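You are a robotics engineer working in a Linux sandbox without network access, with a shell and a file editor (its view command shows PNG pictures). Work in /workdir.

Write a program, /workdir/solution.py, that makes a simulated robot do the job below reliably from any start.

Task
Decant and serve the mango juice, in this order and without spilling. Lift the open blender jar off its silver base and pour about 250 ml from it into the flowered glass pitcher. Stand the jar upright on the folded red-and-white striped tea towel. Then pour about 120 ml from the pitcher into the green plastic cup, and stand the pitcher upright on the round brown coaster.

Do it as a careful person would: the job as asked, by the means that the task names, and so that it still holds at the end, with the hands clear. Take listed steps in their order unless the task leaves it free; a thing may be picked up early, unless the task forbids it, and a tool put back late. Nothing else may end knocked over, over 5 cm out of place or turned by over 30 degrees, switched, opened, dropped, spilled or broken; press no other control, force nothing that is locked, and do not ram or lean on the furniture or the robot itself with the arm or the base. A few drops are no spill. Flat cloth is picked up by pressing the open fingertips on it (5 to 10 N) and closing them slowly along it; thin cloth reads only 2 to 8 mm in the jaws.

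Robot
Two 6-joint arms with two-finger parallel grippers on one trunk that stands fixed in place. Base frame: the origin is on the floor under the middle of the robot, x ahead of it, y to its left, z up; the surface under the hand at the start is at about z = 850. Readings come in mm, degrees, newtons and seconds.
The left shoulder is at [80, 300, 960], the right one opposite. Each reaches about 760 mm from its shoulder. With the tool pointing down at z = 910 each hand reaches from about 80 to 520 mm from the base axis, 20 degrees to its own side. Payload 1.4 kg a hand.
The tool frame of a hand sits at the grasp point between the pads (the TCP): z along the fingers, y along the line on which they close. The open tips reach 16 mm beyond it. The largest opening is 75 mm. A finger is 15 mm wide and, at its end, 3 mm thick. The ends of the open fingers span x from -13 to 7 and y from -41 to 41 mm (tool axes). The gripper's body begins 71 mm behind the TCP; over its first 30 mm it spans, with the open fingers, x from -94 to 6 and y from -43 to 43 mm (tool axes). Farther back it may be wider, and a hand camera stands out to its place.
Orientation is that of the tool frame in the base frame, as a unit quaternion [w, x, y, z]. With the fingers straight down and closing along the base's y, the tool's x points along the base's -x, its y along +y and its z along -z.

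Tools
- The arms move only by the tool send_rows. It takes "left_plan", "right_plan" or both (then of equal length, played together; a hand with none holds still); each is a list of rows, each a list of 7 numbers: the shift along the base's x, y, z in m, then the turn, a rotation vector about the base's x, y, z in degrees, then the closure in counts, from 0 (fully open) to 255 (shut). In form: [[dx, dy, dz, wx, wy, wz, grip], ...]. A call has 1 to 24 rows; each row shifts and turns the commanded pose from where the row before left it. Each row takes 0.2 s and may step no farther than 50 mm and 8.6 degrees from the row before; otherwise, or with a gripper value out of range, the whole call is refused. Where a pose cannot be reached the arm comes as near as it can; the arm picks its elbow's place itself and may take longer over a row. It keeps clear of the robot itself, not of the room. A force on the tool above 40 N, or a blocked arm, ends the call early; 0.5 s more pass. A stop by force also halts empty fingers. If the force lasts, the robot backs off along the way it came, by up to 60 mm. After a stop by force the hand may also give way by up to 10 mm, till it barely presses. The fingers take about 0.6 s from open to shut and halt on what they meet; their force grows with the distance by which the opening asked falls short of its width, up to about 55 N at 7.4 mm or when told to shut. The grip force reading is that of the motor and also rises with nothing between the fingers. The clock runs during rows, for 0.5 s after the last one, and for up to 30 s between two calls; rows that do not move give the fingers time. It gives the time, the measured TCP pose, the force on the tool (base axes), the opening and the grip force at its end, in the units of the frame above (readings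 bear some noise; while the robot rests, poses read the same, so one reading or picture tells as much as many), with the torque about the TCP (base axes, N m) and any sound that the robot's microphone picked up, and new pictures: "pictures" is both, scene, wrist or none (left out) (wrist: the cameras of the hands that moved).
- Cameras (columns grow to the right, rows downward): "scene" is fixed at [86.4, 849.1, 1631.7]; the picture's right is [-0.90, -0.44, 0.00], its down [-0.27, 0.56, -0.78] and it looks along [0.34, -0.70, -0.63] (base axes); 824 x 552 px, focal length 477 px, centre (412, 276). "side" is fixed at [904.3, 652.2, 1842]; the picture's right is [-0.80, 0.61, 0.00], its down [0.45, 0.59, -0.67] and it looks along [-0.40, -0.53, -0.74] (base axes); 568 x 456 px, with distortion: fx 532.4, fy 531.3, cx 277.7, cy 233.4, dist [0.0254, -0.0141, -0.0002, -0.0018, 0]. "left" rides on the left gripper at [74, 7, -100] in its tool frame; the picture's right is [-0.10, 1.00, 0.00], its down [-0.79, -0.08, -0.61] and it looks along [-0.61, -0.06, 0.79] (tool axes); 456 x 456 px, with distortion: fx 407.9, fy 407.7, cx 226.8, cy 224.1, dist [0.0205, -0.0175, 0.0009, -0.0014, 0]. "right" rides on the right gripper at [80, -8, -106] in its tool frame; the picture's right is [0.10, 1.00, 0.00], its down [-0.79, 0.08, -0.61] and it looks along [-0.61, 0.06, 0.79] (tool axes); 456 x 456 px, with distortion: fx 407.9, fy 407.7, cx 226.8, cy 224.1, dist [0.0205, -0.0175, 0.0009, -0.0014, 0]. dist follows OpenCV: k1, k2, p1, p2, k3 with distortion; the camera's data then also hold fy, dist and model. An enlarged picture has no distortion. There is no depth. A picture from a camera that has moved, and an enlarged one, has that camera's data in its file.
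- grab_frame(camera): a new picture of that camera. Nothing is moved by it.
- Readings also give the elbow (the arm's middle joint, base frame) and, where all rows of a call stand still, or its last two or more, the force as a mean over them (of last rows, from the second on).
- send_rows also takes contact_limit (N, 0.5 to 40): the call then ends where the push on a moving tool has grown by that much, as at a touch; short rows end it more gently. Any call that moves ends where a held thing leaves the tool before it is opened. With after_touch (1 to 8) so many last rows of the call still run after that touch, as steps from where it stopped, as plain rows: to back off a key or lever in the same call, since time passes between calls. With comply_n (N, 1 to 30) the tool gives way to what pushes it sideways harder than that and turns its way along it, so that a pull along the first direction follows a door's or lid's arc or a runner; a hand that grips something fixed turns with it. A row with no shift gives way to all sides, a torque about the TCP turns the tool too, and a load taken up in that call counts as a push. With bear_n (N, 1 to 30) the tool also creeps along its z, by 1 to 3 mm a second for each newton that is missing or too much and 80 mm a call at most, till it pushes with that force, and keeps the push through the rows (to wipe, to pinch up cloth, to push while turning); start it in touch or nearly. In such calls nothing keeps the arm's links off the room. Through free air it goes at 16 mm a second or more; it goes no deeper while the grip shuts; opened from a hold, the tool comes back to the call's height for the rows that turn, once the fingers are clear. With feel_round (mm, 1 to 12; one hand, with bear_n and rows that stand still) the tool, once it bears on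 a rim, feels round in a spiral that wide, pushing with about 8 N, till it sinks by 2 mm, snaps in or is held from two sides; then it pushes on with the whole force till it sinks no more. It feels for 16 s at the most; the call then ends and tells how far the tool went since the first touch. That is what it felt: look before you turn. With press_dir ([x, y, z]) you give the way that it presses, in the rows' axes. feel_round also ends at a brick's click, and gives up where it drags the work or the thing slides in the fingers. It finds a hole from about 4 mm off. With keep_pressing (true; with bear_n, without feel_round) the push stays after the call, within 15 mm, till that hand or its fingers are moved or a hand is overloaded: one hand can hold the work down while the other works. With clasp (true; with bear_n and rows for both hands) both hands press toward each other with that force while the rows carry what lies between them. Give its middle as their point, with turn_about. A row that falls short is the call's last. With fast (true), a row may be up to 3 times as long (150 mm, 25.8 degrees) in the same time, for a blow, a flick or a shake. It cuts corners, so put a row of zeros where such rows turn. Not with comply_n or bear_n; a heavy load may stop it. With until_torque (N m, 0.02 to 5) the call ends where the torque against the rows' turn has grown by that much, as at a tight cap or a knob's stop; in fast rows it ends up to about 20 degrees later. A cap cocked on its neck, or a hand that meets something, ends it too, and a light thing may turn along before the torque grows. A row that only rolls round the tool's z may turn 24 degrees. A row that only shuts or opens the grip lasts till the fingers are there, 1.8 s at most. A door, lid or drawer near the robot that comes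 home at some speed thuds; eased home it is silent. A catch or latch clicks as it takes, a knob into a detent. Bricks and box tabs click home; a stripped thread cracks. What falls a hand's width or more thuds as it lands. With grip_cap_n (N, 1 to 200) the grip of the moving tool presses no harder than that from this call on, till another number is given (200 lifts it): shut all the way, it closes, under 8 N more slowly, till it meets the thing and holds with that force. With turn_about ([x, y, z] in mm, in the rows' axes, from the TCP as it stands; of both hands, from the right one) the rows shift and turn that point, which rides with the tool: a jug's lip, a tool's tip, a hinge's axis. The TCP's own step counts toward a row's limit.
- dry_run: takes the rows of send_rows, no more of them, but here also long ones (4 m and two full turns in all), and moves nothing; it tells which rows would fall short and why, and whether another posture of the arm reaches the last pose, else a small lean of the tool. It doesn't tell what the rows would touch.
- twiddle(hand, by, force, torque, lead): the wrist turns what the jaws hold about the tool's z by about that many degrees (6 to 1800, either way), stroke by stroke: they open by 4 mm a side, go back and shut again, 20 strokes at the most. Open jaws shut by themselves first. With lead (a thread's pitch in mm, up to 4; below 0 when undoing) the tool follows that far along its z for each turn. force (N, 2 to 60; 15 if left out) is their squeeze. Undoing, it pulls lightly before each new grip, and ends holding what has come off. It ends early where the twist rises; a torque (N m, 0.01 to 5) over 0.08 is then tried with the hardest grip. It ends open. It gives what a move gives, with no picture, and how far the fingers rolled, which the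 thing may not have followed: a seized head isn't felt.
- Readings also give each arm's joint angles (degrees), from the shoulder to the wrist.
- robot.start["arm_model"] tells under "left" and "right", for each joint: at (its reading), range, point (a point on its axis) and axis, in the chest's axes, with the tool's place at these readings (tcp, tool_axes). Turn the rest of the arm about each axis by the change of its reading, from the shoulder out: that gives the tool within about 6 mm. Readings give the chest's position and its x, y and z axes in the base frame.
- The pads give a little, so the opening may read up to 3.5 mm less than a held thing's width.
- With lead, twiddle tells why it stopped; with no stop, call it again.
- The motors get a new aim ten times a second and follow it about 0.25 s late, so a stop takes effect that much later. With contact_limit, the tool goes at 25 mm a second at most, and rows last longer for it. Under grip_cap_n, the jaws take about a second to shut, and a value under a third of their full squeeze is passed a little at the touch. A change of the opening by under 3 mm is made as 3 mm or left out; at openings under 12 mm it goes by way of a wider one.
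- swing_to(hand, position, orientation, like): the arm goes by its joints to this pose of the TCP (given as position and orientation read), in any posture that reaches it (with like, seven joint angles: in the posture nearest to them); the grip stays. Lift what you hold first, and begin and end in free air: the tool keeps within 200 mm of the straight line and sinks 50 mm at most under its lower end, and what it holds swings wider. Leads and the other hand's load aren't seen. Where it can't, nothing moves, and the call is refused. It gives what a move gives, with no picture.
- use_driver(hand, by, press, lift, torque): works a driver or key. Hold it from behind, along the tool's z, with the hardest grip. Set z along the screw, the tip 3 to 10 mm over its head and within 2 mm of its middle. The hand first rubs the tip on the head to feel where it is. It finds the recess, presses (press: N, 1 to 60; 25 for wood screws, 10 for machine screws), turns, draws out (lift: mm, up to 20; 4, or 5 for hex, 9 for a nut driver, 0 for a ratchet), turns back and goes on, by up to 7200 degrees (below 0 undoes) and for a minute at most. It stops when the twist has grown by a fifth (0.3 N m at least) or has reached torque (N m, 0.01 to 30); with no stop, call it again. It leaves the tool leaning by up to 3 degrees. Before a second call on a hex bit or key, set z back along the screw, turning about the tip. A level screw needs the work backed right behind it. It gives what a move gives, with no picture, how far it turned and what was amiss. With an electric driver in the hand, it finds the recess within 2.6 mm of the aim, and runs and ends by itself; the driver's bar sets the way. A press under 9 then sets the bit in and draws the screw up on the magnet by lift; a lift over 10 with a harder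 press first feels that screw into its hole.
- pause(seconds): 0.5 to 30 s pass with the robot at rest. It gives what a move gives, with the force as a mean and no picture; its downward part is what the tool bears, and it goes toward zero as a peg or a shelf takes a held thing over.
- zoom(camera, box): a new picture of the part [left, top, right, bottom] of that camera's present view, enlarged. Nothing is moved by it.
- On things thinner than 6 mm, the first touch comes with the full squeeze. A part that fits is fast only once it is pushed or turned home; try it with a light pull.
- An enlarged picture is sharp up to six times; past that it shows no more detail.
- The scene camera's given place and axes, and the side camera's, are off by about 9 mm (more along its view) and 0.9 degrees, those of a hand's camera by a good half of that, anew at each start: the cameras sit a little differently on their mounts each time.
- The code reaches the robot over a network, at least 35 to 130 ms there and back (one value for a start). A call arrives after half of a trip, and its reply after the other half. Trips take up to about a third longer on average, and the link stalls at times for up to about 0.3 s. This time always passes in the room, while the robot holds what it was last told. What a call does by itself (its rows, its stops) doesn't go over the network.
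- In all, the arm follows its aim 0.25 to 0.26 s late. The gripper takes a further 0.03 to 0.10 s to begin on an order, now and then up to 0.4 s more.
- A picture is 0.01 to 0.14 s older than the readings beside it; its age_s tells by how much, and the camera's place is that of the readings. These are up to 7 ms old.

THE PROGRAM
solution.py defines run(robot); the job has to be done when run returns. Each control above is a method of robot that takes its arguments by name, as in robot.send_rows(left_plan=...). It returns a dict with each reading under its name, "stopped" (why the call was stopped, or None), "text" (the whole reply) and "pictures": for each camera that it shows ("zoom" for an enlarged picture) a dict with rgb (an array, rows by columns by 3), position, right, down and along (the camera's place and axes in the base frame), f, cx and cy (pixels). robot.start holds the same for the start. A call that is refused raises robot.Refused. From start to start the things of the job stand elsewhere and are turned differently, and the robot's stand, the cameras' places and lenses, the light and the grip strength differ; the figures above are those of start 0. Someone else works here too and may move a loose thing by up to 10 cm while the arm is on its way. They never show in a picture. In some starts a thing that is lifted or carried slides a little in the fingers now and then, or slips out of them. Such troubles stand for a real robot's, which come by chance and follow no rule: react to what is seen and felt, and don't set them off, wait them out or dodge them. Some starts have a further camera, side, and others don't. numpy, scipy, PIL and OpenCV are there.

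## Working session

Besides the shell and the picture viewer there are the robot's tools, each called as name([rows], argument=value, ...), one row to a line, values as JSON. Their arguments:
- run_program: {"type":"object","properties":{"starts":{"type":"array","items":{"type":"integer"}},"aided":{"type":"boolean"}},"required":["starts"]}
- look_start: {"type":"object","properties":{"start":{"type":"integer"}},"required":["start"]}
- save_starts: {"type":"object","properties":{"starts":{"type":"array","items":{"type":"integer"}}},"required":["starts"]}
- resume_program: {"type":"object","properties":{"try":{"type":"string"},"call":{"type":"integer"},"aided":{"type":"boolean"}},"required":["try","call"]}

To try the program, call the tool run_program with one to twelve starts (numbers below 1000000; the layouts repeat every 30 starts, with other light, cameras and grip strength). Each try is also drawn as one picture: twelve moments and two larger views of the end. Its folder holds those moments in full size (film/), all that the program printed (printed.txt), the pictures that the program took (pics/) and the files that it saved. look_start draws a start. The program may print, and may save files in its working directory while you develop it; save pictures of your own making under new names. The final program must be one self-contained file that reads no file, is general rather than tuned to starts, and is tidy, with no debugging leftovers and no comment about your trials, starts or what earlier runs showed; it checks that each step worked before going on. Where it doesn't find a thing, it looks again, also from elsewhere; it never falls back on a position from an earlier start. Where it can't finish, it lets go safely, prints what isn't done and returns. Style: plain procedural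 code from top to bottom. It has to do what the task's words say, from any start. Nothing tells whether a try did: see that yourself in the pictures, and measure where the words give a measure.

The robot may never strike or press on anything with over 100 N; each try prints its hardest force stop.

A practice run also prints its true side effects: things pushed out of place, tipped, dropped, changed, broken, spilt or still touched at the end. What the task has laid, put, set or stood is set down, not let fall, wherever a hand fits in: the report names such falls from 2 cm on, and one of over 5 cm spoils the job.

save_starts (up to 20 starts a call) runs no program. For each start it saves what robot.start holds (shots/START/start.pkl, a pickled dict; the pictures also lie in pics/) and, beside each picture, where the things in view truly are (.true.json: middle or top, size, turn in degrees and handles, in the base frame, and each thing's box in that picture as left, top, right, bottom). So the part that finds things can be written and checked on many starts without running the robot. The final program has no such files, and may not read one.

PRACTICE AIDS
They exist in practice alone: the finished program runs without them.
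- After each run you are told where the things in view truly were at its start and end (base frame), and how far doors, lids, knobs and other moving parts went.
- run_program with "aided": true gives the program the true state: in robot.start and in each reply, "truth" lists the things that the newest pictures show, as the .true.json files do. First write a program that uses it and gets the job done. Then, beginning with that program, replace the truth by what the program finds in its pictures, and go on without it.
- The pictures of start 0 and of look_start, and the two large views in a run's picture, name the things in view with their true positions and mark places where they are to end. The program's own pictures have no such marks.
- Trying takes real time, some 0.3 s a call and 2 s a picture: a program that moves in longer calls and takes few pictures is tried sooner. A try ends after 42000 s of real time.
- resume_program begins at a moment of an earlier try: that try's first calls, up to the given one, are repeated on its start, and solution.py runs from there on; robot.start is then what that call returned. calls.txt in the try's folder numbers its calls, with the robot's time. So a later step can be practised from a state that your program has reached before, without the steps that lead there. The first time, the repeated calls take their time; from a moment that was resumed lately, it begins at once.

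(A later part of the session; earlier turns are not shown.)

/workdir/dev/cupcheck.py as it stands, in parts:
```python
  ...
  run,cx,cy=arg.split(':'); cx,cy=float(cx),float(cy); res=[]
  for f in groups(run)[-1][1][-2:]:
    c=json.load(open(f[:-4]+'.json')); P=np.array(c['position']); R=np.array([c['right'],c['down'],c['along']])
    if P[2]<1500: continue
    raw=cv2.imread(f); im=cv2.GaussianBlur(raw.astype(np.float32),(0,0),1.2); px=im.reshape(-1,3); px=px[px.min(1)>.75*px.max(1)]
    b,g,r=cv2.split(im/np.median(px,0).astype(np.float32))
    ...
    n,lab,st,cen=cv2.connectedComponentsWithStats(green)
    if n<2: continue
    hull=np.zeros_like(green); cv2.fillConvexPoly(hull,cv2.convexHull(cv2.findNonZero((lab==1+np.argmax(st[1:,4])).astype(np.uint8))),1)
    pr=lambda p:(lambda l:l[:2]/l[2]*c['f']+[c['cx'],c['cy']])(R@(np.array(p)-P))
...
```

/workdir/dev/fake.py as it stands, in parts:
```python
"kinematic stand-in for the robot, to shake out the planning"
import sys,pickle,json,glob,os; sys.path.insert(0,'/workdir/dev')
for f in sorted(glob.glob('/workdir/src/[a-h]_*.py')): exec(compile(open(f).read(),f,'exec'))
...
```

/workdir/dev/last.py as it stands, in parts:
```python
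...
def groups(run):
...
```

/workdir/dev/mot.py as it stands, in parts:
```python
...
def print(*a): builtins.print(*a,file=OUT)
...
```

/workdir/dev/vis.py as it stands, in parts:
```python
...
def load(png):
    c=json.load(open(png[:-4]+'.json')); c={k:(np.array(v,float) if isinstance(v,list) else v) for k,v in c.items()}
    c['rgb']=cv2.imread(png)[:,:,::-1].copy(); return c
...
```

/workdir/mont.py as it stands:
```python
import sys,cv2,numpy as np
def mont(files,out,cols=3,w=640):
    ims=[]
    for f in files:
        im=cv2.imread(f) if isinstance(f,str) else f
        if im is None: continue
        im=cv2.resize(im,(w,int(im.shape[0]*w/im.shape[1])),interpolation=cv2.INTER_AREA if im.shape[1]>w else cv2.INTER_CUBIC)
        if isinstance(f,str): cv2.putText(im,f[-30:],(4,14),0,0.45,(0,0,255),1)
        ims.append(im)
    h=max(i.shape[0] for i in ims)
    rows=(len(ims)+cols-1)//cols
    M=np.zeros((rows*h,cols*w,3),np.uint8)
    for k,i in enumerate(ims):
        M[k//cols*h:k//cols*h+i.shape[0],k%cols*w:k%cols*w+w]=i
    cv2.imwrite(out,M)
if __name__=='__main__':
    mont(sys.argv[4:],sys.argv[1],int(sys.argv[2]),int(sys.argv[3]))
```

View /workdir/v/m.jpg

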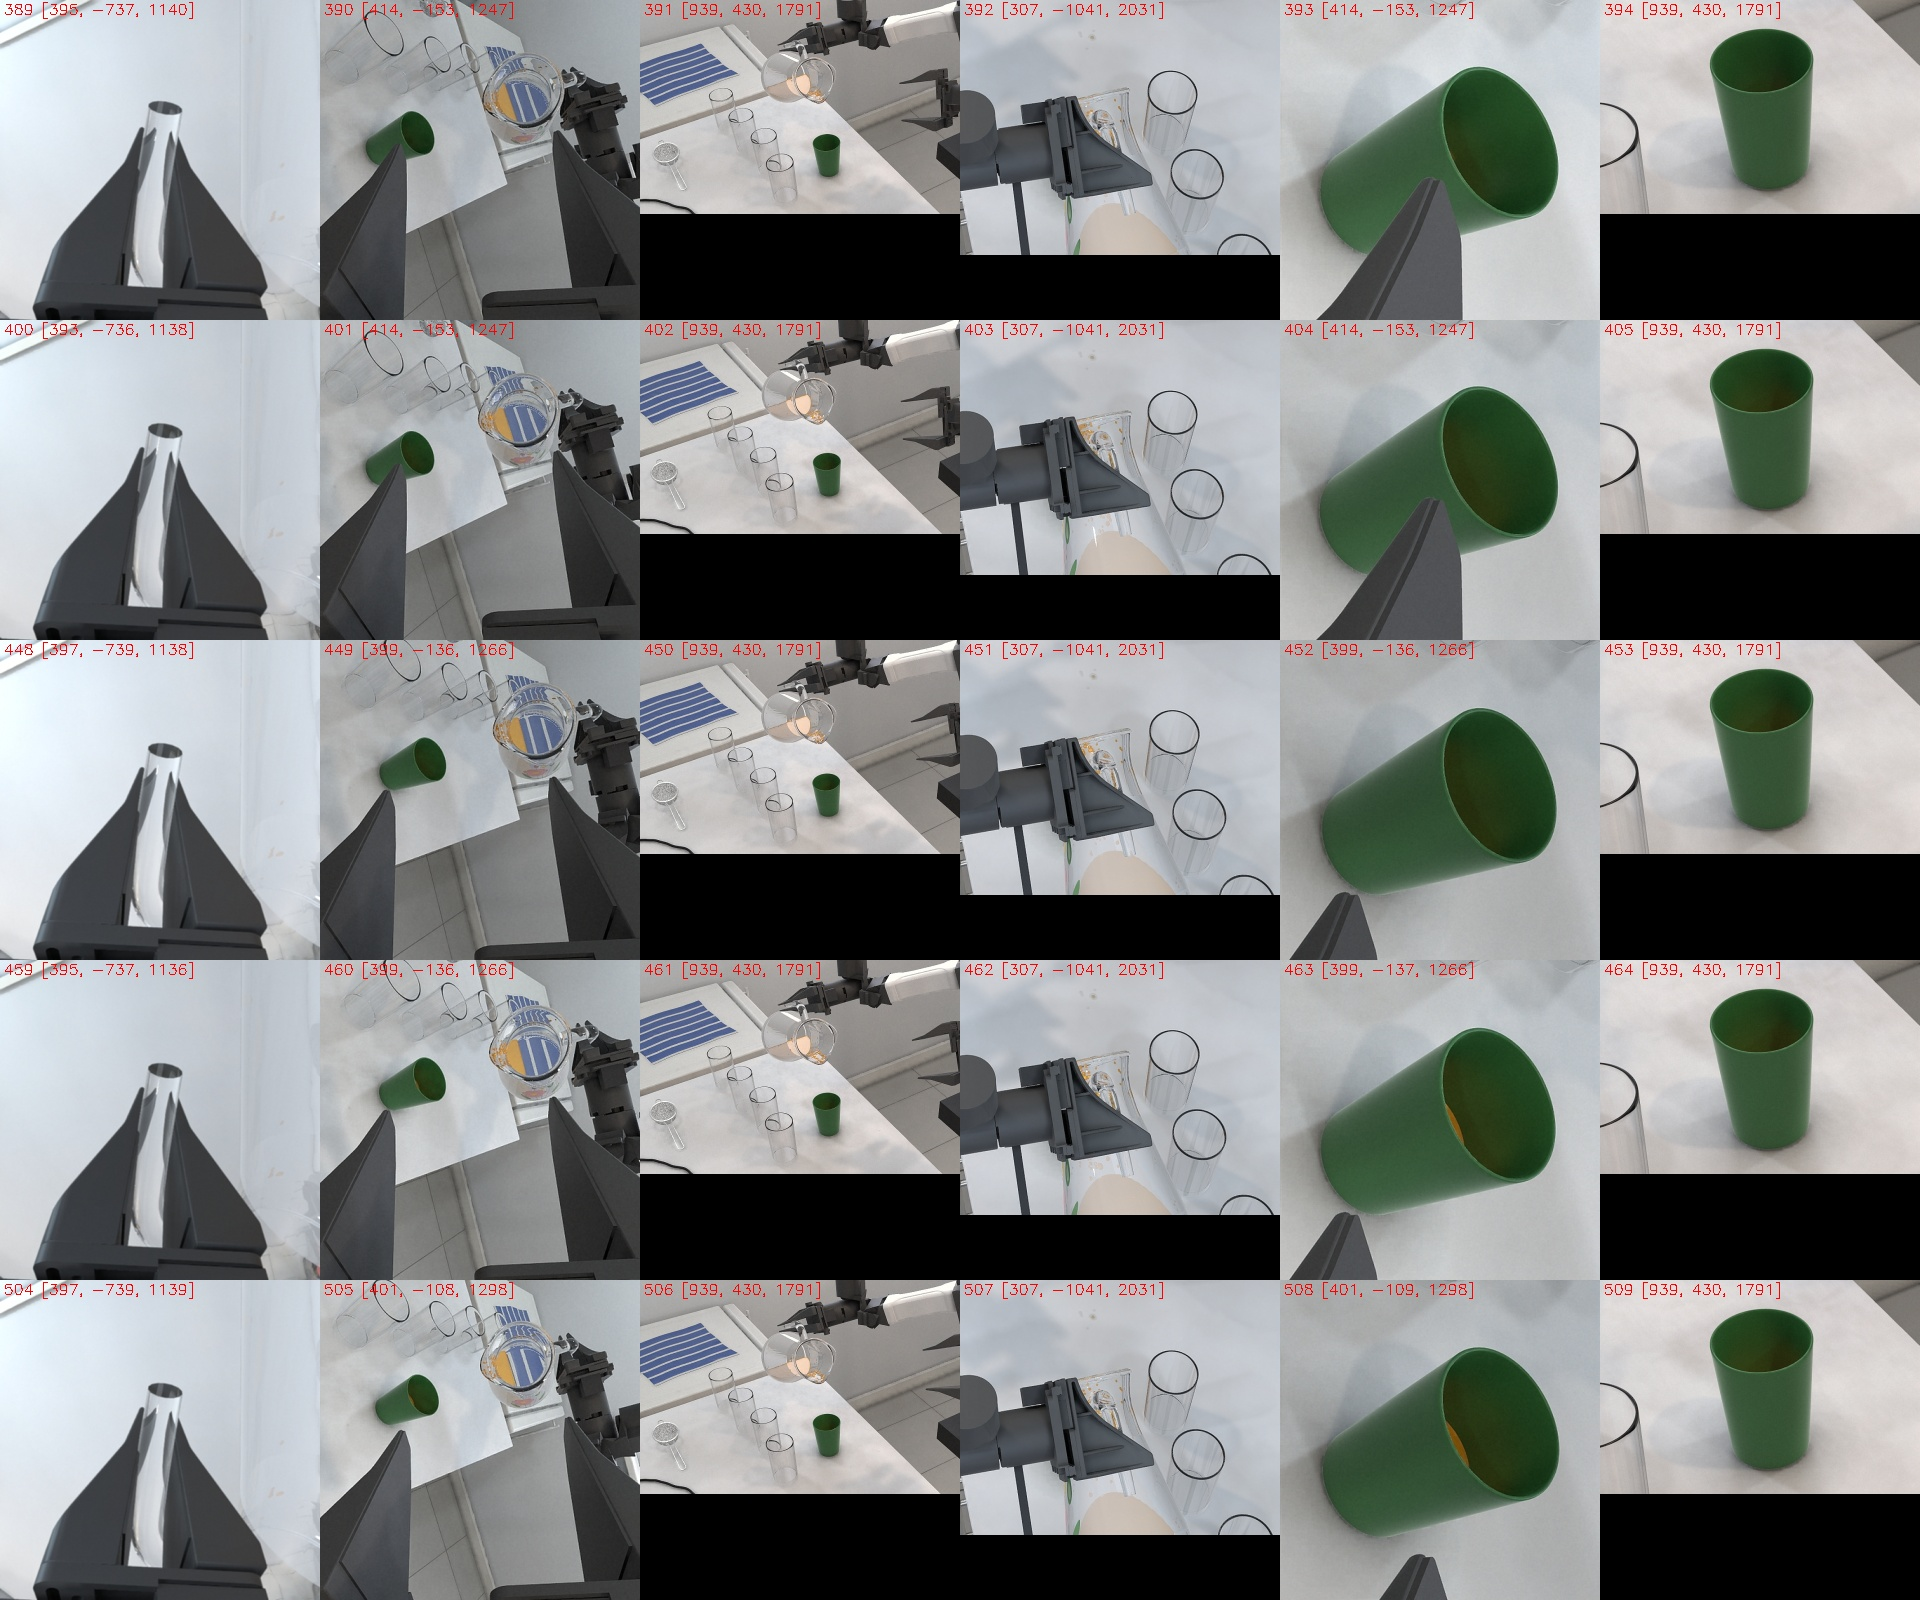

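run_program(starts=[84,85,87,139,92,100])

```text
start 84: the program ran to its end; ended at 693 s after 504 calls; force stops 0; side effects: none; picture: runs/054_start84/film.png
truly, at the start (base frame, mm): blender jar middle [777.0, 170.0, 1116.0], turned 123.0 degrees; flowered glass pitcher middle [570.0, 60.0, 958.0], turned 111.0 degrees; folded tea towel middle [414.0, 294.0, 858.0], turned 126.0 degrees; plastic cup middle [407.0, -191.0, 900.0], turned -23.0 degrees; coaster middle [392.0, 94.0, 853.0], turned 131.0 degrees; drinking glass middle [625.0, -300.0, 912.0], turned -70.0 degrees; drinking glass middle [635.0, -180.0, 912.0], turned -90.0 degrees; drinking glass middle [640.0, -420.0, 912.0], turned -50.0 degrees; pulse button middle [703.0, 170.0, 902.0], slid to -0.0 (shut 0.0, open 3.0); blender speed dial middle [695.0, 150.0, 936.0], turned to 0.0 degrees (shut 0.0, open 120.0); mango middle [718.0, 398.0, 883.0], turned -28.0 degrees; drinking glass middle [650.0, -550.0, 912.0], turned -30.0 degrees; mango middle [750.0, 477.0, 884.0], turned -20.0 degrees; top counter drawer middle [563.0, 640.0, 735.0], slid to 0.0 (shut 0.0, open 475.0); right counter cupboard door middle [364.0, -393.0, 485.0], turned to 0.0 degrees (shut 0.0, open 108.0); green tray middle [781.0, 464.0, 864.0], turned -115.0 degrees
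truly, at the end (base frame, mm): blender jar middle [416.0, 313.0, 983.0], turned 96.0 degrees; flowered glass pitcher middle [393.0, 110.0, 964.0], turned 103.0 degrees; folded tea towel middle [420.0, 292.0, 858.0], turned 125.0 degrees; plastic cup middle [407.0, -191.0, 900.0], turned -23.0 degrees; coaster middle [392.0, 94.0, 853.0], turned 131.0 degrees; blender rotor middle [418.0, 289.0, 907.0], turned to -1.3 degrees (shut 0.0, open 360.0)
truly, parts that move: pulse button slides from 0 (shut) to 3 (open) mm: -0 at the start, -0 to -0 on the way, -0 at the end; blender speed dial turns from 0 (shut) to 120 (open) degrees: 0 at the start, 0 to 0 on the way, 0 at the end; top counter drawer slides from 0 (shut) to 475 (open) mm: 0 at the start, 0 to 0 on the way, 0 at the end; right counter cupboard door turns from 0 (shut) to 108 (open) degrees: 0 at the start, 0 to 0 on the way, 0 at the end; blender rotor turns from 0 (shut) to 360 (open) degrees: -1.3 at the start, -1.3 to -1.3 on the way, -1.3 at the end; safety pin slides from 0 (shut) to 5 (open) mm: -0 at the start, -0 to -0 on the way, -0 at the end; drive coupling turns from 0 (shut) to 360 (open) degrees: -0 at the start, -0 to -0 on the way, -0 at the end
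The pitcher got about 245 ml, and the jar stands on the towel.
The cup got about 115 ml, and the pitcher stands on the coaster.

start 85: the program ran to its end; ended at 512 s after 354 calls; force stops 0; side effects: none; picture: runs/054_start85/film.png
truly, at the start (base frame, mm): blender jar middle [777.0, 220.0, 1116.0], turned 123.0 degrees; flowered glass pitcher middle [550.0, 45.0, 958.0], turned -90.0 degrees; folded tea towel middle [454.0, 403.0, 858.0], turned 127.0 degrees; plastic cup middle [434.0, -148.0, 900.0], turned -151.0 degrees; coaster middle [396.0, 105.0, 853.0], turned 92.0 degrees; drinking glass middle [625.0, -250.0, 912.0], turned -70.0 degrees; drinking glass middle [640.0, -370.0, 912.0], turned -50.0 degrees; drinking glass middle [635.0, -130.0, 912.0], turned -90.0 degrees; blender speed dial middle [695.0, 200.0, 936.0], turned to 0.0 degrees (shut 0.0, open 120.0); drinking glass middle [650.0, -500.0, 912.0], turned -30.0 degrees; mango middle [718.0, 448.0, 883.0], turned -28.0 degrees; right counter cupboard door middle [364.0, -343.0, 485.0], turned to 0.0 degrees (shut 0.0, open 108.0); blender base middle [790.0, 200.0, 931.0], turned -90.0 degrees; mango middle [750.0, 527.0, 884.0], turned -20.0 degrees; left counter cupboard door middle [364.0, 143.0, 485.0], turned to 0.0 degrees (shut 0.0, open 108.0); green tray middle [781.0, 514.0, 864.0], turned -115.0 degrees
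truly, at the end (base frame, mm): blender jar middle [449.0, 423.0, 983.0], turned 111.0 degrees; flowered glass pitcher middle [402.0, 96.0, 964.0], turned -89.0 degrees; folded tea towel middle [456.0, 402.0, 858.0], turned 127.0 degrees; plastic cup middle [434.0, -148.0, 900.0], turned -151.0 degrees; coaster middle [396.0, 105.0, 853.0], turned 92.0 degrees; blender rotor middle [457.0, 401.0, 907.0], turned to -1.3 degrees (shut 0.0, open 360.0)
truly, parts that move: blender speed dial turns from 0 (shut) to 120 (open) degrees: 0 at the start, 0 to 0 on the way, 0 at the end; right counter cupboard door turns from 0 (shut) to 108 (open) degrees: 0 at the start, 0 to 0 on the way, 0 at the end; left counter cupboard door turns from 0 (shut) to 108 (open) degrees: 0 at the start, 0 to 0 on the way, 0 at the end; pulse button slides from 0 (shut) to 3 (open) mm: -0 at the start, -0 to -0 on the way, -0 at the end; blender rotor turns from 0 (shut) to 360 (open) degrees: -1.3 at the start, -1.3 to -1.3 on the way, -1.3 at the end; drive coupling turns from 0 (shut) to 360 (open) degrees: -0 at the start, -0 to -0 on the way, -0 at the end; safety pin slides from 0 (shut) to 5 (open) mm: -0 at the start, -0 to -0 on the way, -0 at the end
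The pitcher got about 237 ml, and the jar stands on the towel.
The cup got about 116 ml, and the pitcher stands on the coaster.

start 87: the program ran to its end; ended at 518 s after 355 calls; force stops 0; side effects: none; picture: runs/054_start87/film.png
truly, at the start (base frame, mm): blender jar middle [777.0, 270.0, 1116.0], turned 123.0 degrees; flowered glass pitcher middle [591.0, 60.0, 958.0], turned -173.0 degrees; folded tea towel middle [413.0, 502.0, 858.0], turned -84.0 degrees; plastic cup middle [412.0, -114.0, 900.0], turned -84.0 degrees; coaster middle [386.0, 259.0, 853.0], turned -42.0 degrees; drinking glass middle [640.0, -320.0, 912.0], turned -50.0 degrees; drinking glass middle [625.0, -200.0, 912.0], turned -70.0 degrees; drinking glass middle [650.0, -450.0, 912.0], turned -30.0 degrees; blender speed dial middle [695.0, 250.0, 936.0], turned to 0.0 degrees (shut 0.0, open 120.0); pulse button middle [703.0, 270.0, 902.0], slid to -0.0 (shut 0.0, open 3.0); drinking glass middle [635.0, -80.0, 912.0], turned -90.0 degrees; mango middle [718.0, 498.0, 883.0], turned -28.0 degrees; blender base middle [790.0, 250.0, 931.0], turned -90.0 degrees; right counter cupboard door middle [364.0, -293.0, 485.0], turned to 0.0 degrees (shut 0.0, open 108.0); left counter cupboard door middle [364.0, 193.0, 485.0], turned to 0.0 degrees (shut 0.0, open 108.0); mango middle [750.0, 577.0, 884.0], turned -20.0 degrees
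truly, at the end (base frame, mm): blender jar middle [407.0, 522.0, 983.0], turned 118.0 degrees; flowered glass pitcher middle [392.0, 244.0, 964.0], turned -83.0 degrees; folded tea towel middle [416.0, 502.0, 858.0], turned -85.0 degrees; plastic cup middle [412.0, -114.0, 900.0], turned -84.0 degrees; coaster middle [386.0, 259.0, 853.0], turned -42.0 degrees
truly, parts that move: blender speed dial turns from 0 (shut) to 120 (open) degrees: 0 at the start, 0 to 0 on the way, 0 at the end; pulse button slides from 0 (shut) to 3 (open) mm: -0 at the start, -0 to -0 on the way, -0 at the end; right counter cupboard door turns from 0 (shut) to 108 (open) degrees: 0 at the start, 0 to 0 on the way, 0 at the end; left counter cupboard door turns from 0 (shut) to 108 (open) degrees: 0 at the start, 0 to 0 on the way, 0 at the end; blender rotor turns from 0 (shut) to 360 (open) degrees: -1.3 at the start, -1.3 to -1.3 on the way, -1.3 at the end; drive coupling turns from 0 (shut) to 360 (open) degrees: -0 at the start, -0 to -0 on the way, -0 at the end; safety pin slides from 0 (shut) to 5 (open) mm: -0 at the start, -0 to -0 on the way, -0 at the end; top counter drawer slides from 0 (shut) to 475 (open) mm: 0 at the start, 0 to 0 on the way, 0 at the end
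The pitcher got about 238 ml, and the jar stands on the towel.
The cup got about 113 ml, and the pitcher stands on the coaster.

start 139: the program ran to its end; ended at 519 s after 372 calls; force stops 0; side effects: none; picture: runs/054_start139/film.png
truly, at the start (base frame, mm): blender jar middle [777.0, 220.0, 1116.0], turned 123.0 degrees; flowered glass pitcher middle [555.0, 178.0, 958.0], turned 19.0 degrees; folded tea towel middle [473.0, 483.0, 858.0], turned 160.0 degrees; plastic cup middle [429.0, 16.0, 900.0], turned 91.0 degrees; coaster middle [376.0, 210.0, 853.0], turned -90.0 degrees; drinking glass middle [625.0, -250.0, 912.0], turned -70.0 degrees; drinking glass middle [640.0, -370.0, 912.0], turned -50.0 degrees; drinking glass middle [635.0, -130.0, 912.0], turned -90.0 degrees; blender speed dial middle [695.0, 200.0, 936.0], turned to 0.0 degrees (shut 0.0, open 120.0); mango middle [718.0, 448.0, 883.0], turned -28.0 degrees; right counter cupboard door middle [364.0, -343.0, 485.0], turned to 0.0 degrees (shut 0.0, open 108.0); blender base middle [790.0, 200.0, 931.0], turned -90.0 degrees; mango middle [750.0, 527.0, 884.0], turned -20.0 degrees; left counter cupboard door middle [364.0, 143.0, 485.0], turned to 0.0 degrees (shut 0.0, open 108.0); green tray middle [781.0, 514.0, 864.0], turned -115.0 degrees
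truly, at the end (base frame, mm): blender jar middle [467.0, 506.0, 983.0], turned 121.0 degrees; flowered glass pitcher middle [390.0, 218.0, 964.0], turned 38.0 degrees; folded tea towel middle [476.0, 484.0, 858.0], turned 160.0 degrees; plastic cup middle [429.0, 16.0, 900.0], turned 91.0 degrees; coaster middle [376.0, 210.0, 853.0], turned -90.0 degrees; blender rotor middle [479.0, 485.0, 907.0], turned to -1.3 degrees (shut 0.0, open 360.0)
truly, parts that move: blender speed dial turns from 0 (shut) to 120 (open) degrees: 0 at the start, 0 to 0 on the way, 0 at the end; right counter cupboard door turns from 0 (shut) to 108 (open) degrees: 0 at the start, 0 to 0 on the way, 0 at the end; left counter cupboard door turns from 0 (shut) to 108 (open) degrees: 0 at the start, 0 to 0 on the way, 0 at the end; pulse button slides from 0 (shut) to 3 (open) mm: -0 at the start, -0 to -0 on the way, -0 at the end; blender rotor turns from 0 (shut) to 360 (open) degrees: -1.3 at the start, -1.3 to -1.3 on the way, -1.3 at the end; safety pin slides from 0 (shut) to 5 (open) mm: -0 at the start, -0 to -0 on the way, -0 at the end; drive coupling turns from 0 (shut) to 360 (open) degrees: 0 at the start, 0 to 0 on the way, 0 at the end
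The pitcher got about 240 ml, and the jar stands on the towel.
The cup got about 117 ml, and the pitcher stands on the coaster.

start 92: the program ran to its end; ended at 576 s after 383 calls; force stops 0; side effects: none; picture: runs/054_start92/film.png
truly, at the start (base frame, mm): blender jar middle [777.0, 170.0, 1116.0], turned 123.0 degrees; flowered glass pitcher middle [624.0, -30.0, 958.0], turned 171.0 degrees; folded tea towel middle [476.0, 364.0, 858.0], turned 11.0 degrees; plastic cup middle [432.0, -190.0, 900.0], turned 91.0 degrees; coaster middle [502.0, 160.0, 853.0], turned -6.0 degrees; drinking glass middle [625.0, -300.0, 912.0], turned -70.0 degrees; drinking glass middle [635.0, -180.0, 912.0], turned -90.0 degrees; drinking glass middle [640.0, -420.0, 912.0], turned -50.0 degrees; blender speed dial middle [695.0, 150.0, 936.0], turned to 0.0 degrees (shut 0.0, open 120.0); mango middle [718.0, 398.0, 883.0], turned -28.0 degrees; drinking glass middle [650.0, -550.0, 912.0], turned -30.0 degrees; mango middle [750.0, 477.0, 884.0], turned -20.0 degrees; blender base middle [790.0, 150.0, 931.0], turned -90.0 degrees; green tray middle [781.0, 464.0, 864.0], turned -115.0 degrees; spoon middle [390.0, 750.0, 859.0], turned -90.0 degrees
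truly, at the end (base frame, mm): blender jar middle [477.0, 390.0, 983.0], turned 97.0 degrees; flowered glass pitcher middle [498.0, 177.0, 964.0], turned 120.0 degrees; folded tea towel middle [478.0, 364.0, 858.0], turned 11.0 degrees; plastic cup middle [432.0, -190.0, 900.0], turned 91.0 degrees; coaster middle [502.0, 160.0, 853.0], turned -6.0 degrees; blender rotor middle [480.0, 366.0, 907.0], turned to -1.3 degrees (shut 0.0, open 360.0)
truly, parts that move: blender speed dial turns from 0 (shut) to 120 (open) degrees: 0 at the start, 0 to 0 on the way, 0 at the end; pulse button slides from 0 (shut) to 3 (open) mm: -0 at the start, -0 to -0 on the way, -0 at the end; drive coupling turns from 0 (shut) to 360 (open) degrees: -0 at the start, -0 to -0 on the way, -0 at the end; safety pin slides from 0 (shut) to 5 (open) mm: -0 at the start, -0 to -0 on the way, -0 at the end; blender rotor turns from 0 (shut) to 360 (open) degrees: -1.3 at the start, -1.3 to -1.3 on the way, -1.3 at the end
The pitcher got about 244 ml, and the jar stands on the towel.
The cup got about 112 ml, and the pitcher stands on the coaster.

start 100: the program ran to its end; ended at 494 s after 340 calls; force stops 0; side effects: none; picture: runs/054_start100/film.png
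truly, at the start (base frame, mm): blender jar middle [777.0, 170.0, 1116.0], turned 123.0 degrees; flowered glass pitcher middle [454.0, 23.0, 958.0], turned 14.0 degrees; folded tea towel middle [439.0, 430.0, 858.0], turned 69.0 degrees; plastic cup middle [416.0, -183.0, 900.0], turned -129.0 degrees; coaster middle [470.0, 181.0, 853.0], turned -103.0 degrees; drinking glass middle [625.0, -300.0, 912.0], turned -70.0 degrees; drinking glass middle [635.0, -180.0, 912.0], turned -90.0 degrees; drinking glass middle [640.0, -420.0, 912.0], turned -50.0 degrees; blender speed dial middle [695.0, 150.0, 936.0], turned to 0.0 degrees (shut 0.0, open 120.0); mango middle [718.0, 398.0, 883.0], turned -28.0 degrees; drinking glass middle [650.0, -550.0, 912.0], turned -30.0 degrees; mango middle [750.0, 477.0, 884.0], turned -20.0 degrees; green tray middle [781.0, 464.0, 864.0], turned -115.0 degrees; blender base middle [790.0, 150.0, 931.0], turned -90.0 degrees; spoon middle [390.0, 750.0, 859.0], turned -90.0 degrees
truly, at the end (base frame, mm): blender jar middle [437.0, 452.0, 983.0], turned 110.0 degrees; flowered glass pitcher middle [475.0, 195.0, 964.0], turned 83.0 degrees; folded tea towel middle [443.0, 430.0, 858.0], turned 68.0 degrees; plastic cup middle [416.0, -183.0, 900.0], turned -129.0 degrees; coaster middle [470.0, 181.0, 853.0], turned -103.0 degrees; blender rotor middle [446.0, 429.0, 907.0], turned to -1.3 degrees (shut 0.0, open 360.0)
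truly, parts that move: blender speed dial turns from 0 (shut) to 120 (open) degrees: 0 at the start, 0 to 0 on the way, 0 at the end; pulse button slides from 0 (shut) to 3 (open) mm: -0 at the start, -0 to -0 on the way, -0 at the end; blender rotor turns from 0 (shut) to 360 (open) degrees: -1.3 at the start, -1.3 to -1.3 on the way, -1.3 at the end; safety pin slides from 0 (shut) to 5 (open) mm: -0 at the start, -0 to -0 on the way, -0 at the end; drive coupling turns from 0 (shut) to 360 (open) degrees: -0 at the start, -0 to -0 on the way, -0 at the end
The pitcher got about 249 ml, and the jar stands on the towel.
The cup got about 116 ml, and the pitcher stands on the coaster.
```

```bash
cd /workdir && export OMP_NUM_THREADS=1 && cmp solution.py final_042.py && cmp solution.py runs/054_start100/solution.py && echo same && python mont.py v/ends.jpg 3 640 runs/054_start*/film/11_* && python dev/cupcheck.py runs/054_start84:407:-191 runs/054_start85:434:-148 runs/054_start87:412:-114 runs/054_start139:429:16 runs/054_start92:432:-190 runs/054_start100:416:-183; grep pause runs/054_start84/calls.txt | tr '\n' ';'
```

```text
same
runs/054_start84 []
runs/054_start85 ['50.2 mm = 118 ml', '50.4 mm = 119 ml']
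runs/054_start87 []
runs/054_start139 ['49.2 mm = 115 ml']
runs/054_start92 []
runs/054_start100 ['48.4 mm = 113 ml']
122 198.4 s pause;124 203.2 s pause;134 213.5 s pause;136 218.3 s pause;252 365.9 s pause;254 370.9 s pause;263 380.7 s pause;265 385.7 s pause;307 438.0 s pause;350 490.0 s pause;352 495.0 s pause;362 504.6 s pause;364 509.7 s pause;403 560.2 s pause;405 565.3 s pause;415 575.3 s pause;417 580.3 s pause;427 589.9 s pause;429 595.0 s pause;439 604.6 s pause;441 609.6 s pause;451 618.9 s pause;453 623.9 s pause;
```

View /workdir/v/ends.jpg

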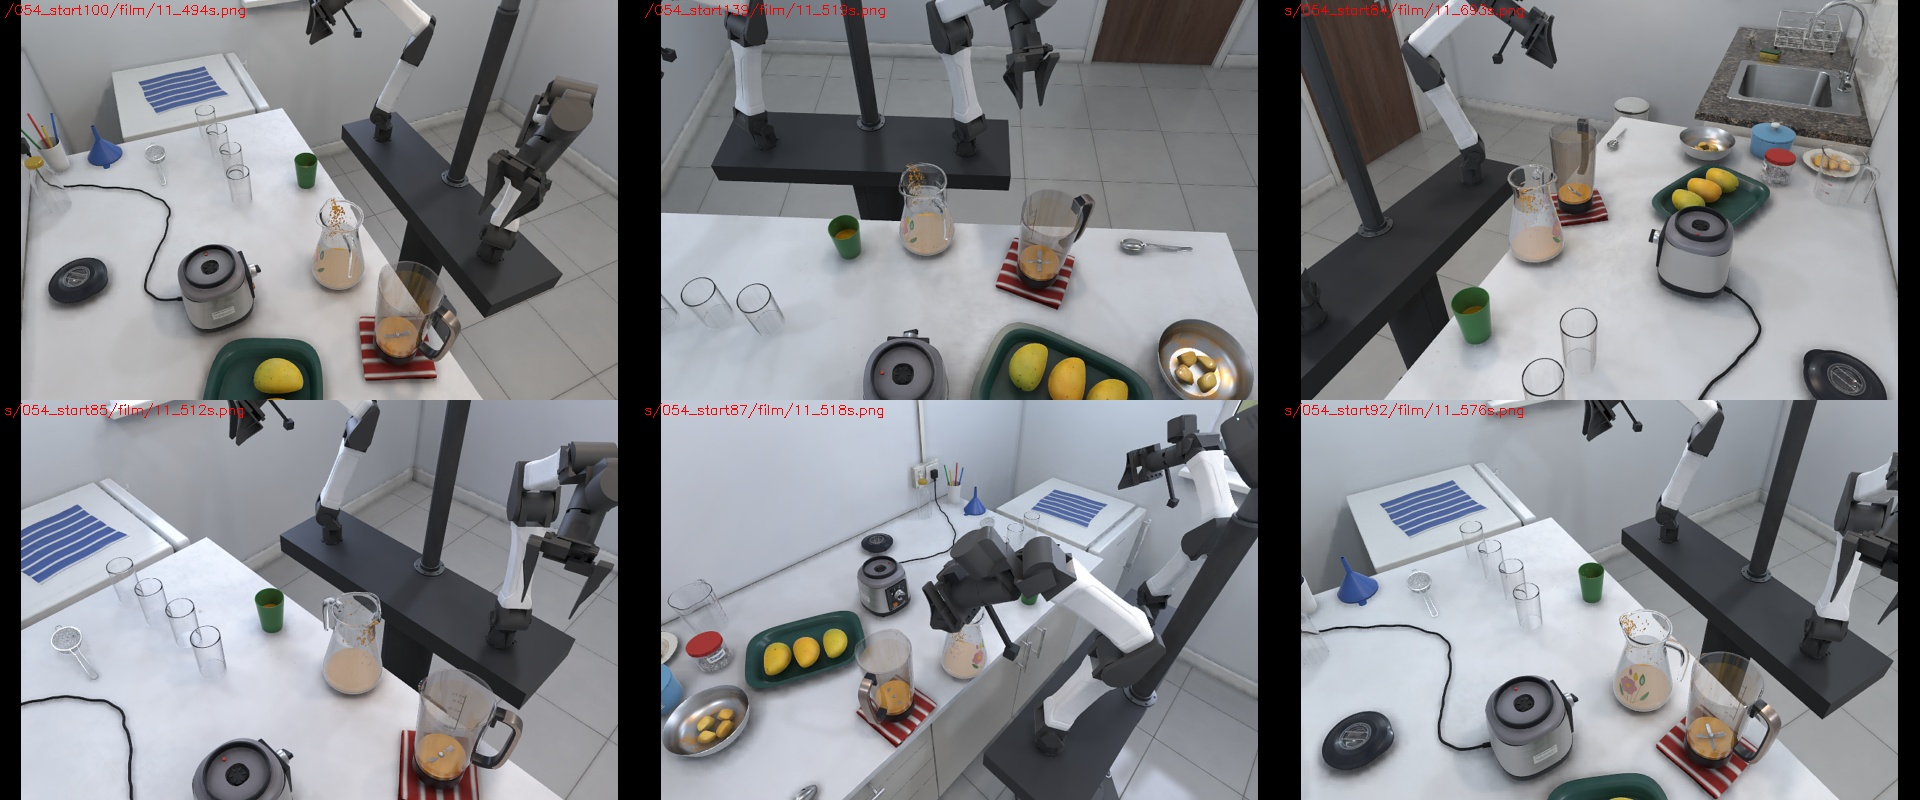

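View /workdir/v/m.jpg

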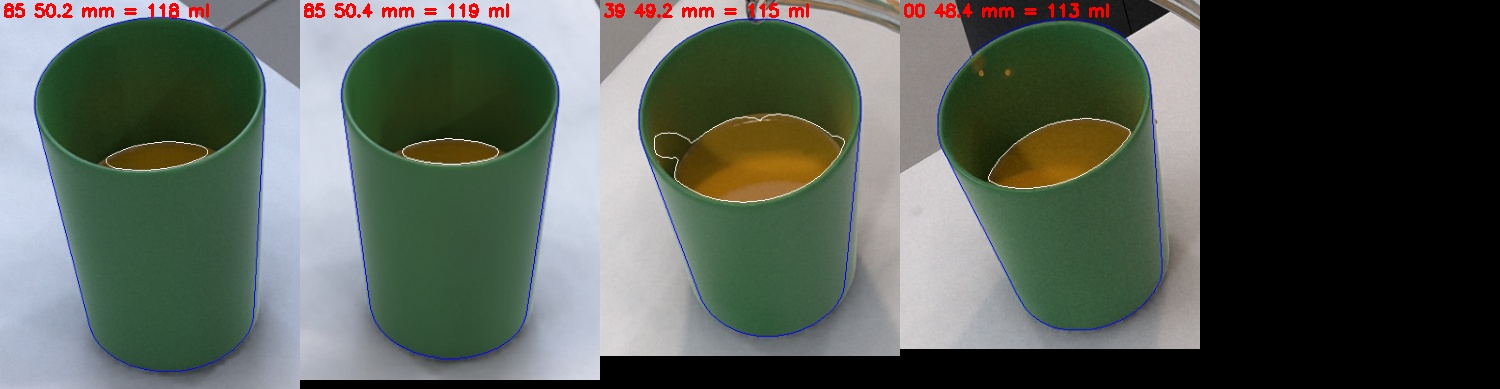

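View /workdir/runs/054_start84/film.png

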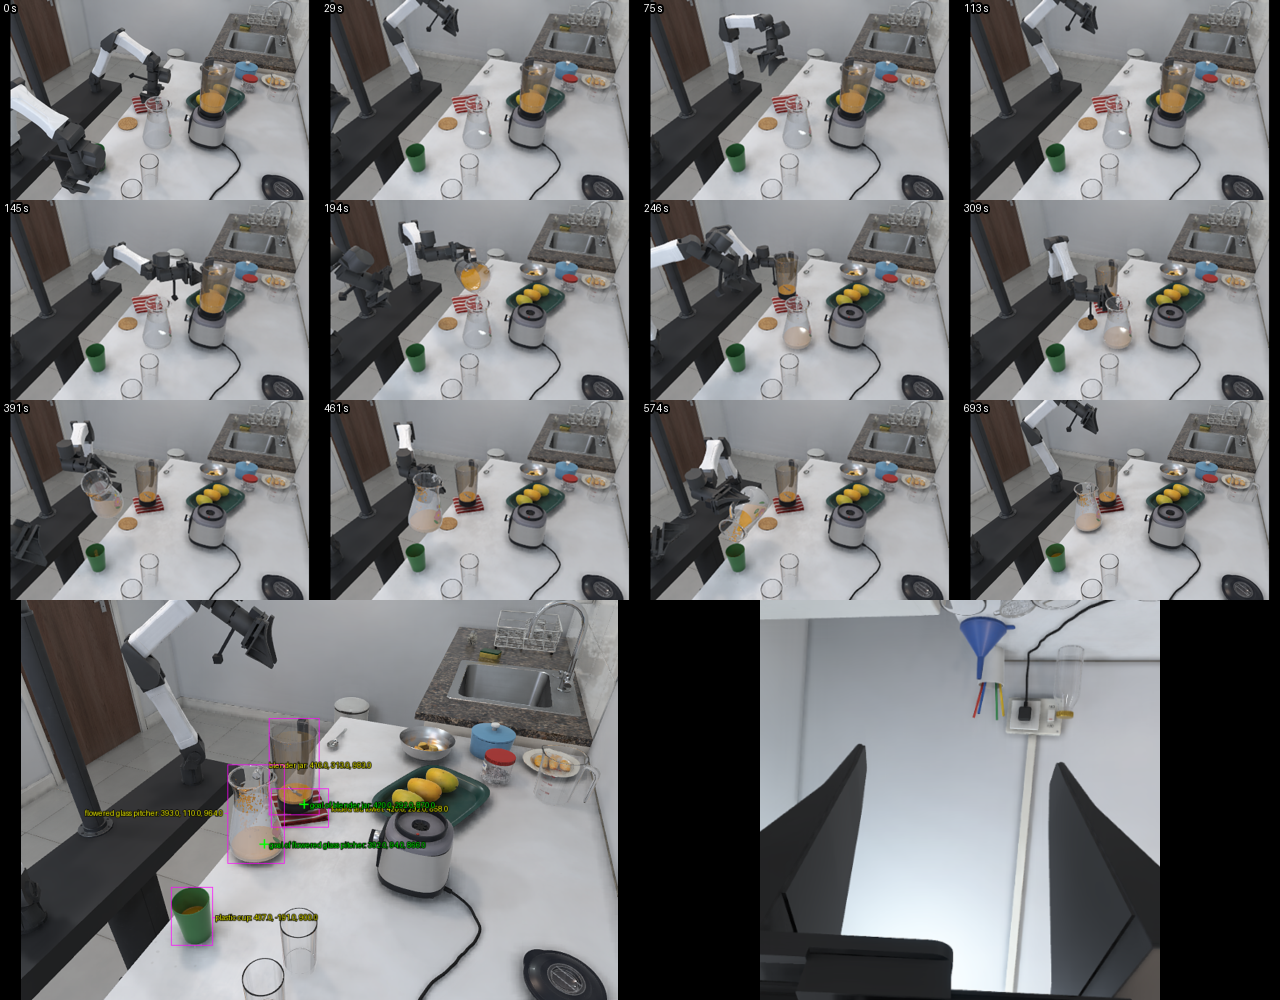

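```bash
cd /workdir && export OMP_NUM_THREADS=1 && cat dev/last.py | head -30; sed -n 245,345p runs/054_start84/calls.txt | awk '{printf "%s:%s:%s ", $1,$2,substr($4,1,1)}'; echo; grep -n "wait(" solution.py; python - <<'E'
import sys,json,cv2,numpy as np
sys.path.insert(0,'/workdir/dev'); sys.path.insert(0,'/workdir')
from last import groups,mont
ims=[]
for run in ('runs/054_start84','runs/054_start87','runs/054_start92'):
    fs=groups(run)[-1][1][-3:]
    for f in fs:
        c=json.load(open(f[:-4]+'.json')); im=cv2.imread(f); s=400/max(im.shape[:2]); im=cv2.resize(im,None,fx=s,fy=s,interpolation=cv2.INTER_AREA)
        o=np.zeros((400,400,3),np.uint8); o[:im.shape[0],:im.shape[1]]=im[:400,:400]
        cv2.putText(o,f"{run[-2:]} {f[-12:-9]} {np.round(c['position']).astype(int).tolist()}",(3,14),0,0.5,(0,0,255),1); ims.append(o); print(f)
mont(ims,'v/c3.jpg',3,400)
E
```

```text
# last.py RUN... : the pictures in which the levels were last read (pitcher after the jar's pour, cup after the pitcher's)
import sys,glob,json,re,cv2,numpy as np
sys.path.insert(0,'/workdir'); from mont import mont
def groups(run):
    calls=[l.split() for l in open(f'{run}/calls.txt')]
    pics=sorted(f for f in glob.glob(f'{run}/pics/*_zoom.png'))
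    zooms=[int(c[0]) for c in calls if c[3]=='zoom']
    assert len(zooms)==len(pics),(len(zooms),len(pics))
    pic=dict(zip(zooms,pics)); kind={int(c[0]):c[3] for c in calls}
    p=[int(c[0]) for c in calls if c[3]=='pause'][1::2]
    out=[]
    for k in p:
        g=[]; j=k+1
        while kind.get(j)=='zoom': g.append(pic[j]); j+=1
        out.append((k,g))
    return out
if __name__=='__main__':
  ims=[]
  for run in sys.argv[1:]:
    G=groups(run); ks=[k for k,_ in G]; print(run,[(k,len(g)) for k,g in G])
    cut=int(np.argmax(np.diff(ks)))
    for k,g in (G[cut],G[-1]):
        n=len(g); sel=g[-3:] if n>5 else g[-2:]+[None]
        for f in sel:
            im=cv2.imread(f) if f else np.zeros((10,10,3),np.uint8); s=300/max(im.shape[:2])
            im=cv2.resize(im,None,fx=s,fy=s,interpolation=cv2.INTER_AREA); o=np.zeros((300,300,3),np.uint8); o[:im.shape[0],:im.shape[1]]=im[:300,:300]
            if f: cv2.putText(o,f[5:].replace('/pics/',' ')[:-9],(3,14),0,0.45,(0,0,255),1)
            ims.append(o)
  mont(ims,'v/m.jpg',6,300)
245:356.8:s 246:356.9:z 247:357.0:z 248:357.1:z 249:357.1:z 250:360.9:s 251:364.1:s 252:365.9:p 253:368.8:s 254:370.9:p 255:370.9:z 256:371.0:z 257:371.1:z 258:371.1:z 259:373.2:z 260:373.2:z 261:375.8:s 262:379.0:s 263:380.7:p 264:383.7:s 265:385.7:p 266:385.8:z 267:385.8:z 268:385.9:z 269:385.9:z 270:387.6:z 271:387.6:z 272:391.4:s 273:394.9:s 274:395.0:z 275:395.0:z 276:395.1:z 277:395.2:z 278:399.6:s 279:399.6:z 280:399.7:z 281:399.7:z 282:402.8:s 283:402.9:z 284:402.9:z 285:403.0:z 286:408.2:s 287:410.1:s 288:415.4:s 289:415.5:z 290:415.5:z 291:415.6:z 292:415.7:z 293:420.3:s 294:423.2:s 295:424.2:s 296:424.2:z 297:424.3:z 298:424.3:z 299:424.4:z 300:429.8:s 301:429.9:z 302:429.9:z 303:430.0:z 304:430.0:z 305:433.8:s 306:436.0:s 307:438.0:p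 308:438.1:z 309:438.1:z 310:438.2:z 311:438.3:z 312:440.4:z 313:440.5:z 314:440.6:z 315:444.2:s 316:448.0:s 317:448.0:z 318:448.1:z 319:448.1:z 320:448.2:z 321:452.5:s 322:452.6:z 323:452.6:z 324:452.7:z 325:456.7:s 326:456.8:z 327:456.8:z 328:456.9:z 329:461.2:s 330:462.6:s 331:467.9:s 332:468.0:z 333:468.1:z 334:468.1:z 335:468.2:z 336:472.5:s 337:475.4:s 338:476.4:s 339:476.5:z 340:476.5:z 341:476.6:z 342:476.6:z 343:480.9:s 344:481.0:z 345:481.1:z 
633:def wait(seconds):
2141:        wait(1.2)
2145:    wait(1.5)
runs/054_start87/pics/341_zoom.png
runs/054_start87/pics/342_zoom.png
runs/054_start87/pics/343_zoom.png
runs/054_start92/pics/365_zoom.png
runs/054_start92/pics/366_zoom.png
runs/054_start92/pics/367_zoom.png
```

View /workdir/v/c3.jpg

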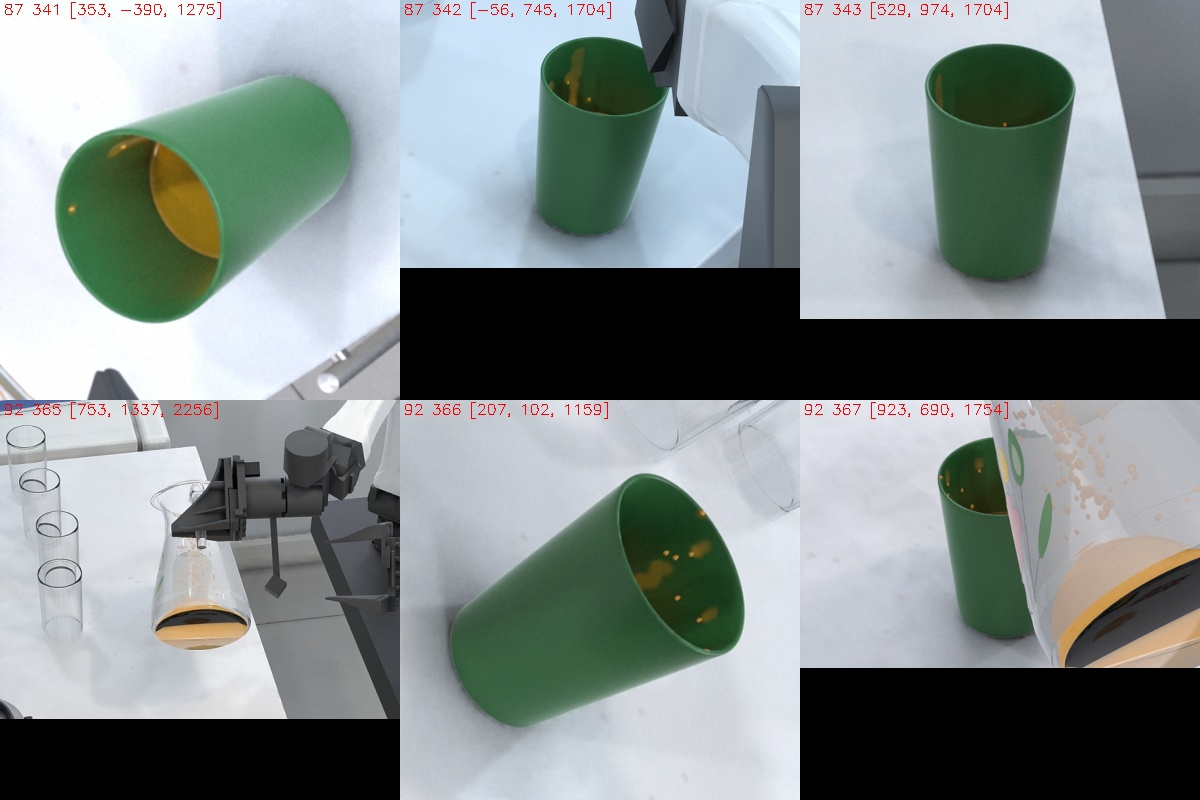

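```bash
cd /workdir && export OMP_NUM_THREADS=1 && python - <<'E'
s=open('dev/cupcheck.py').read()
s=s.replace("for f in groups(run)[-1][1][-2:]:","""calls=[l.split() for l in open(f'{run}/calls.txt')]; import glob
  pic=dict(zip([int(c[0]) for c in calls if c[3]=='zoom'],sorted(glob.glob(f'{run}/pics/*_zoom.png')))); lastp=max(int(c[0]) for c in calls if c[3]=='pause')
  for f in [pic[k] for k in pic if k>lastp]:""").replace("    if P[2]<1500: continue\n","").replace("if n<2: continue\n    hull","if n<2 or st[1:,4].max()<0.04*green.size: continue\n    hull")
open('dev/cupcheck2.py','w').write(s)
E
python dev/cupcheck2.py runs/054_start84:407:-191 runs/054_start87:412:-114 runs/054_start92:432:-190
```

```text
runs/054_start84 ['48.8 mm = 114 ml']
runs/054_start87 ['49.4 mm = 116 ml']
runs/054_start92 []
```

View /workdir/v/m.jpg

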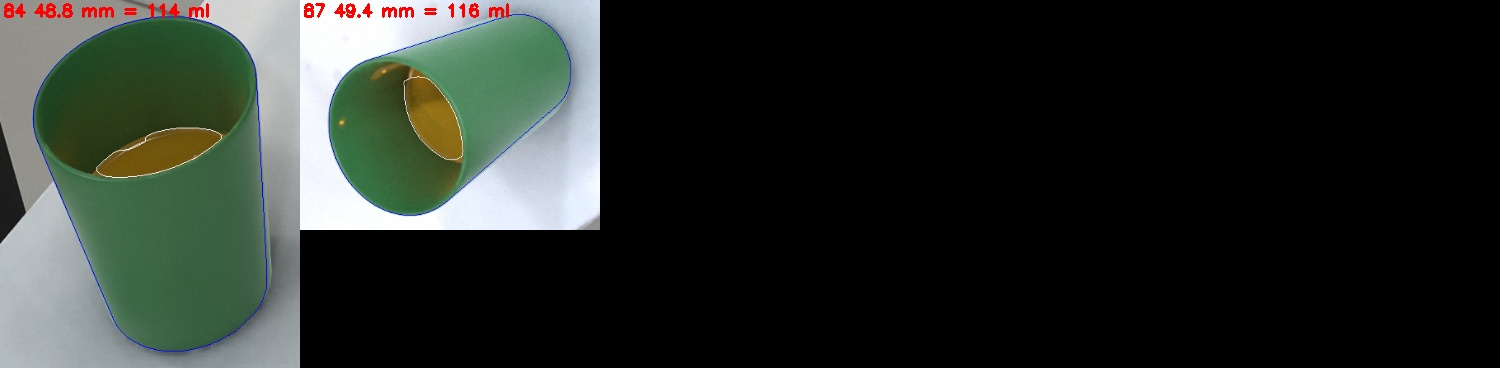

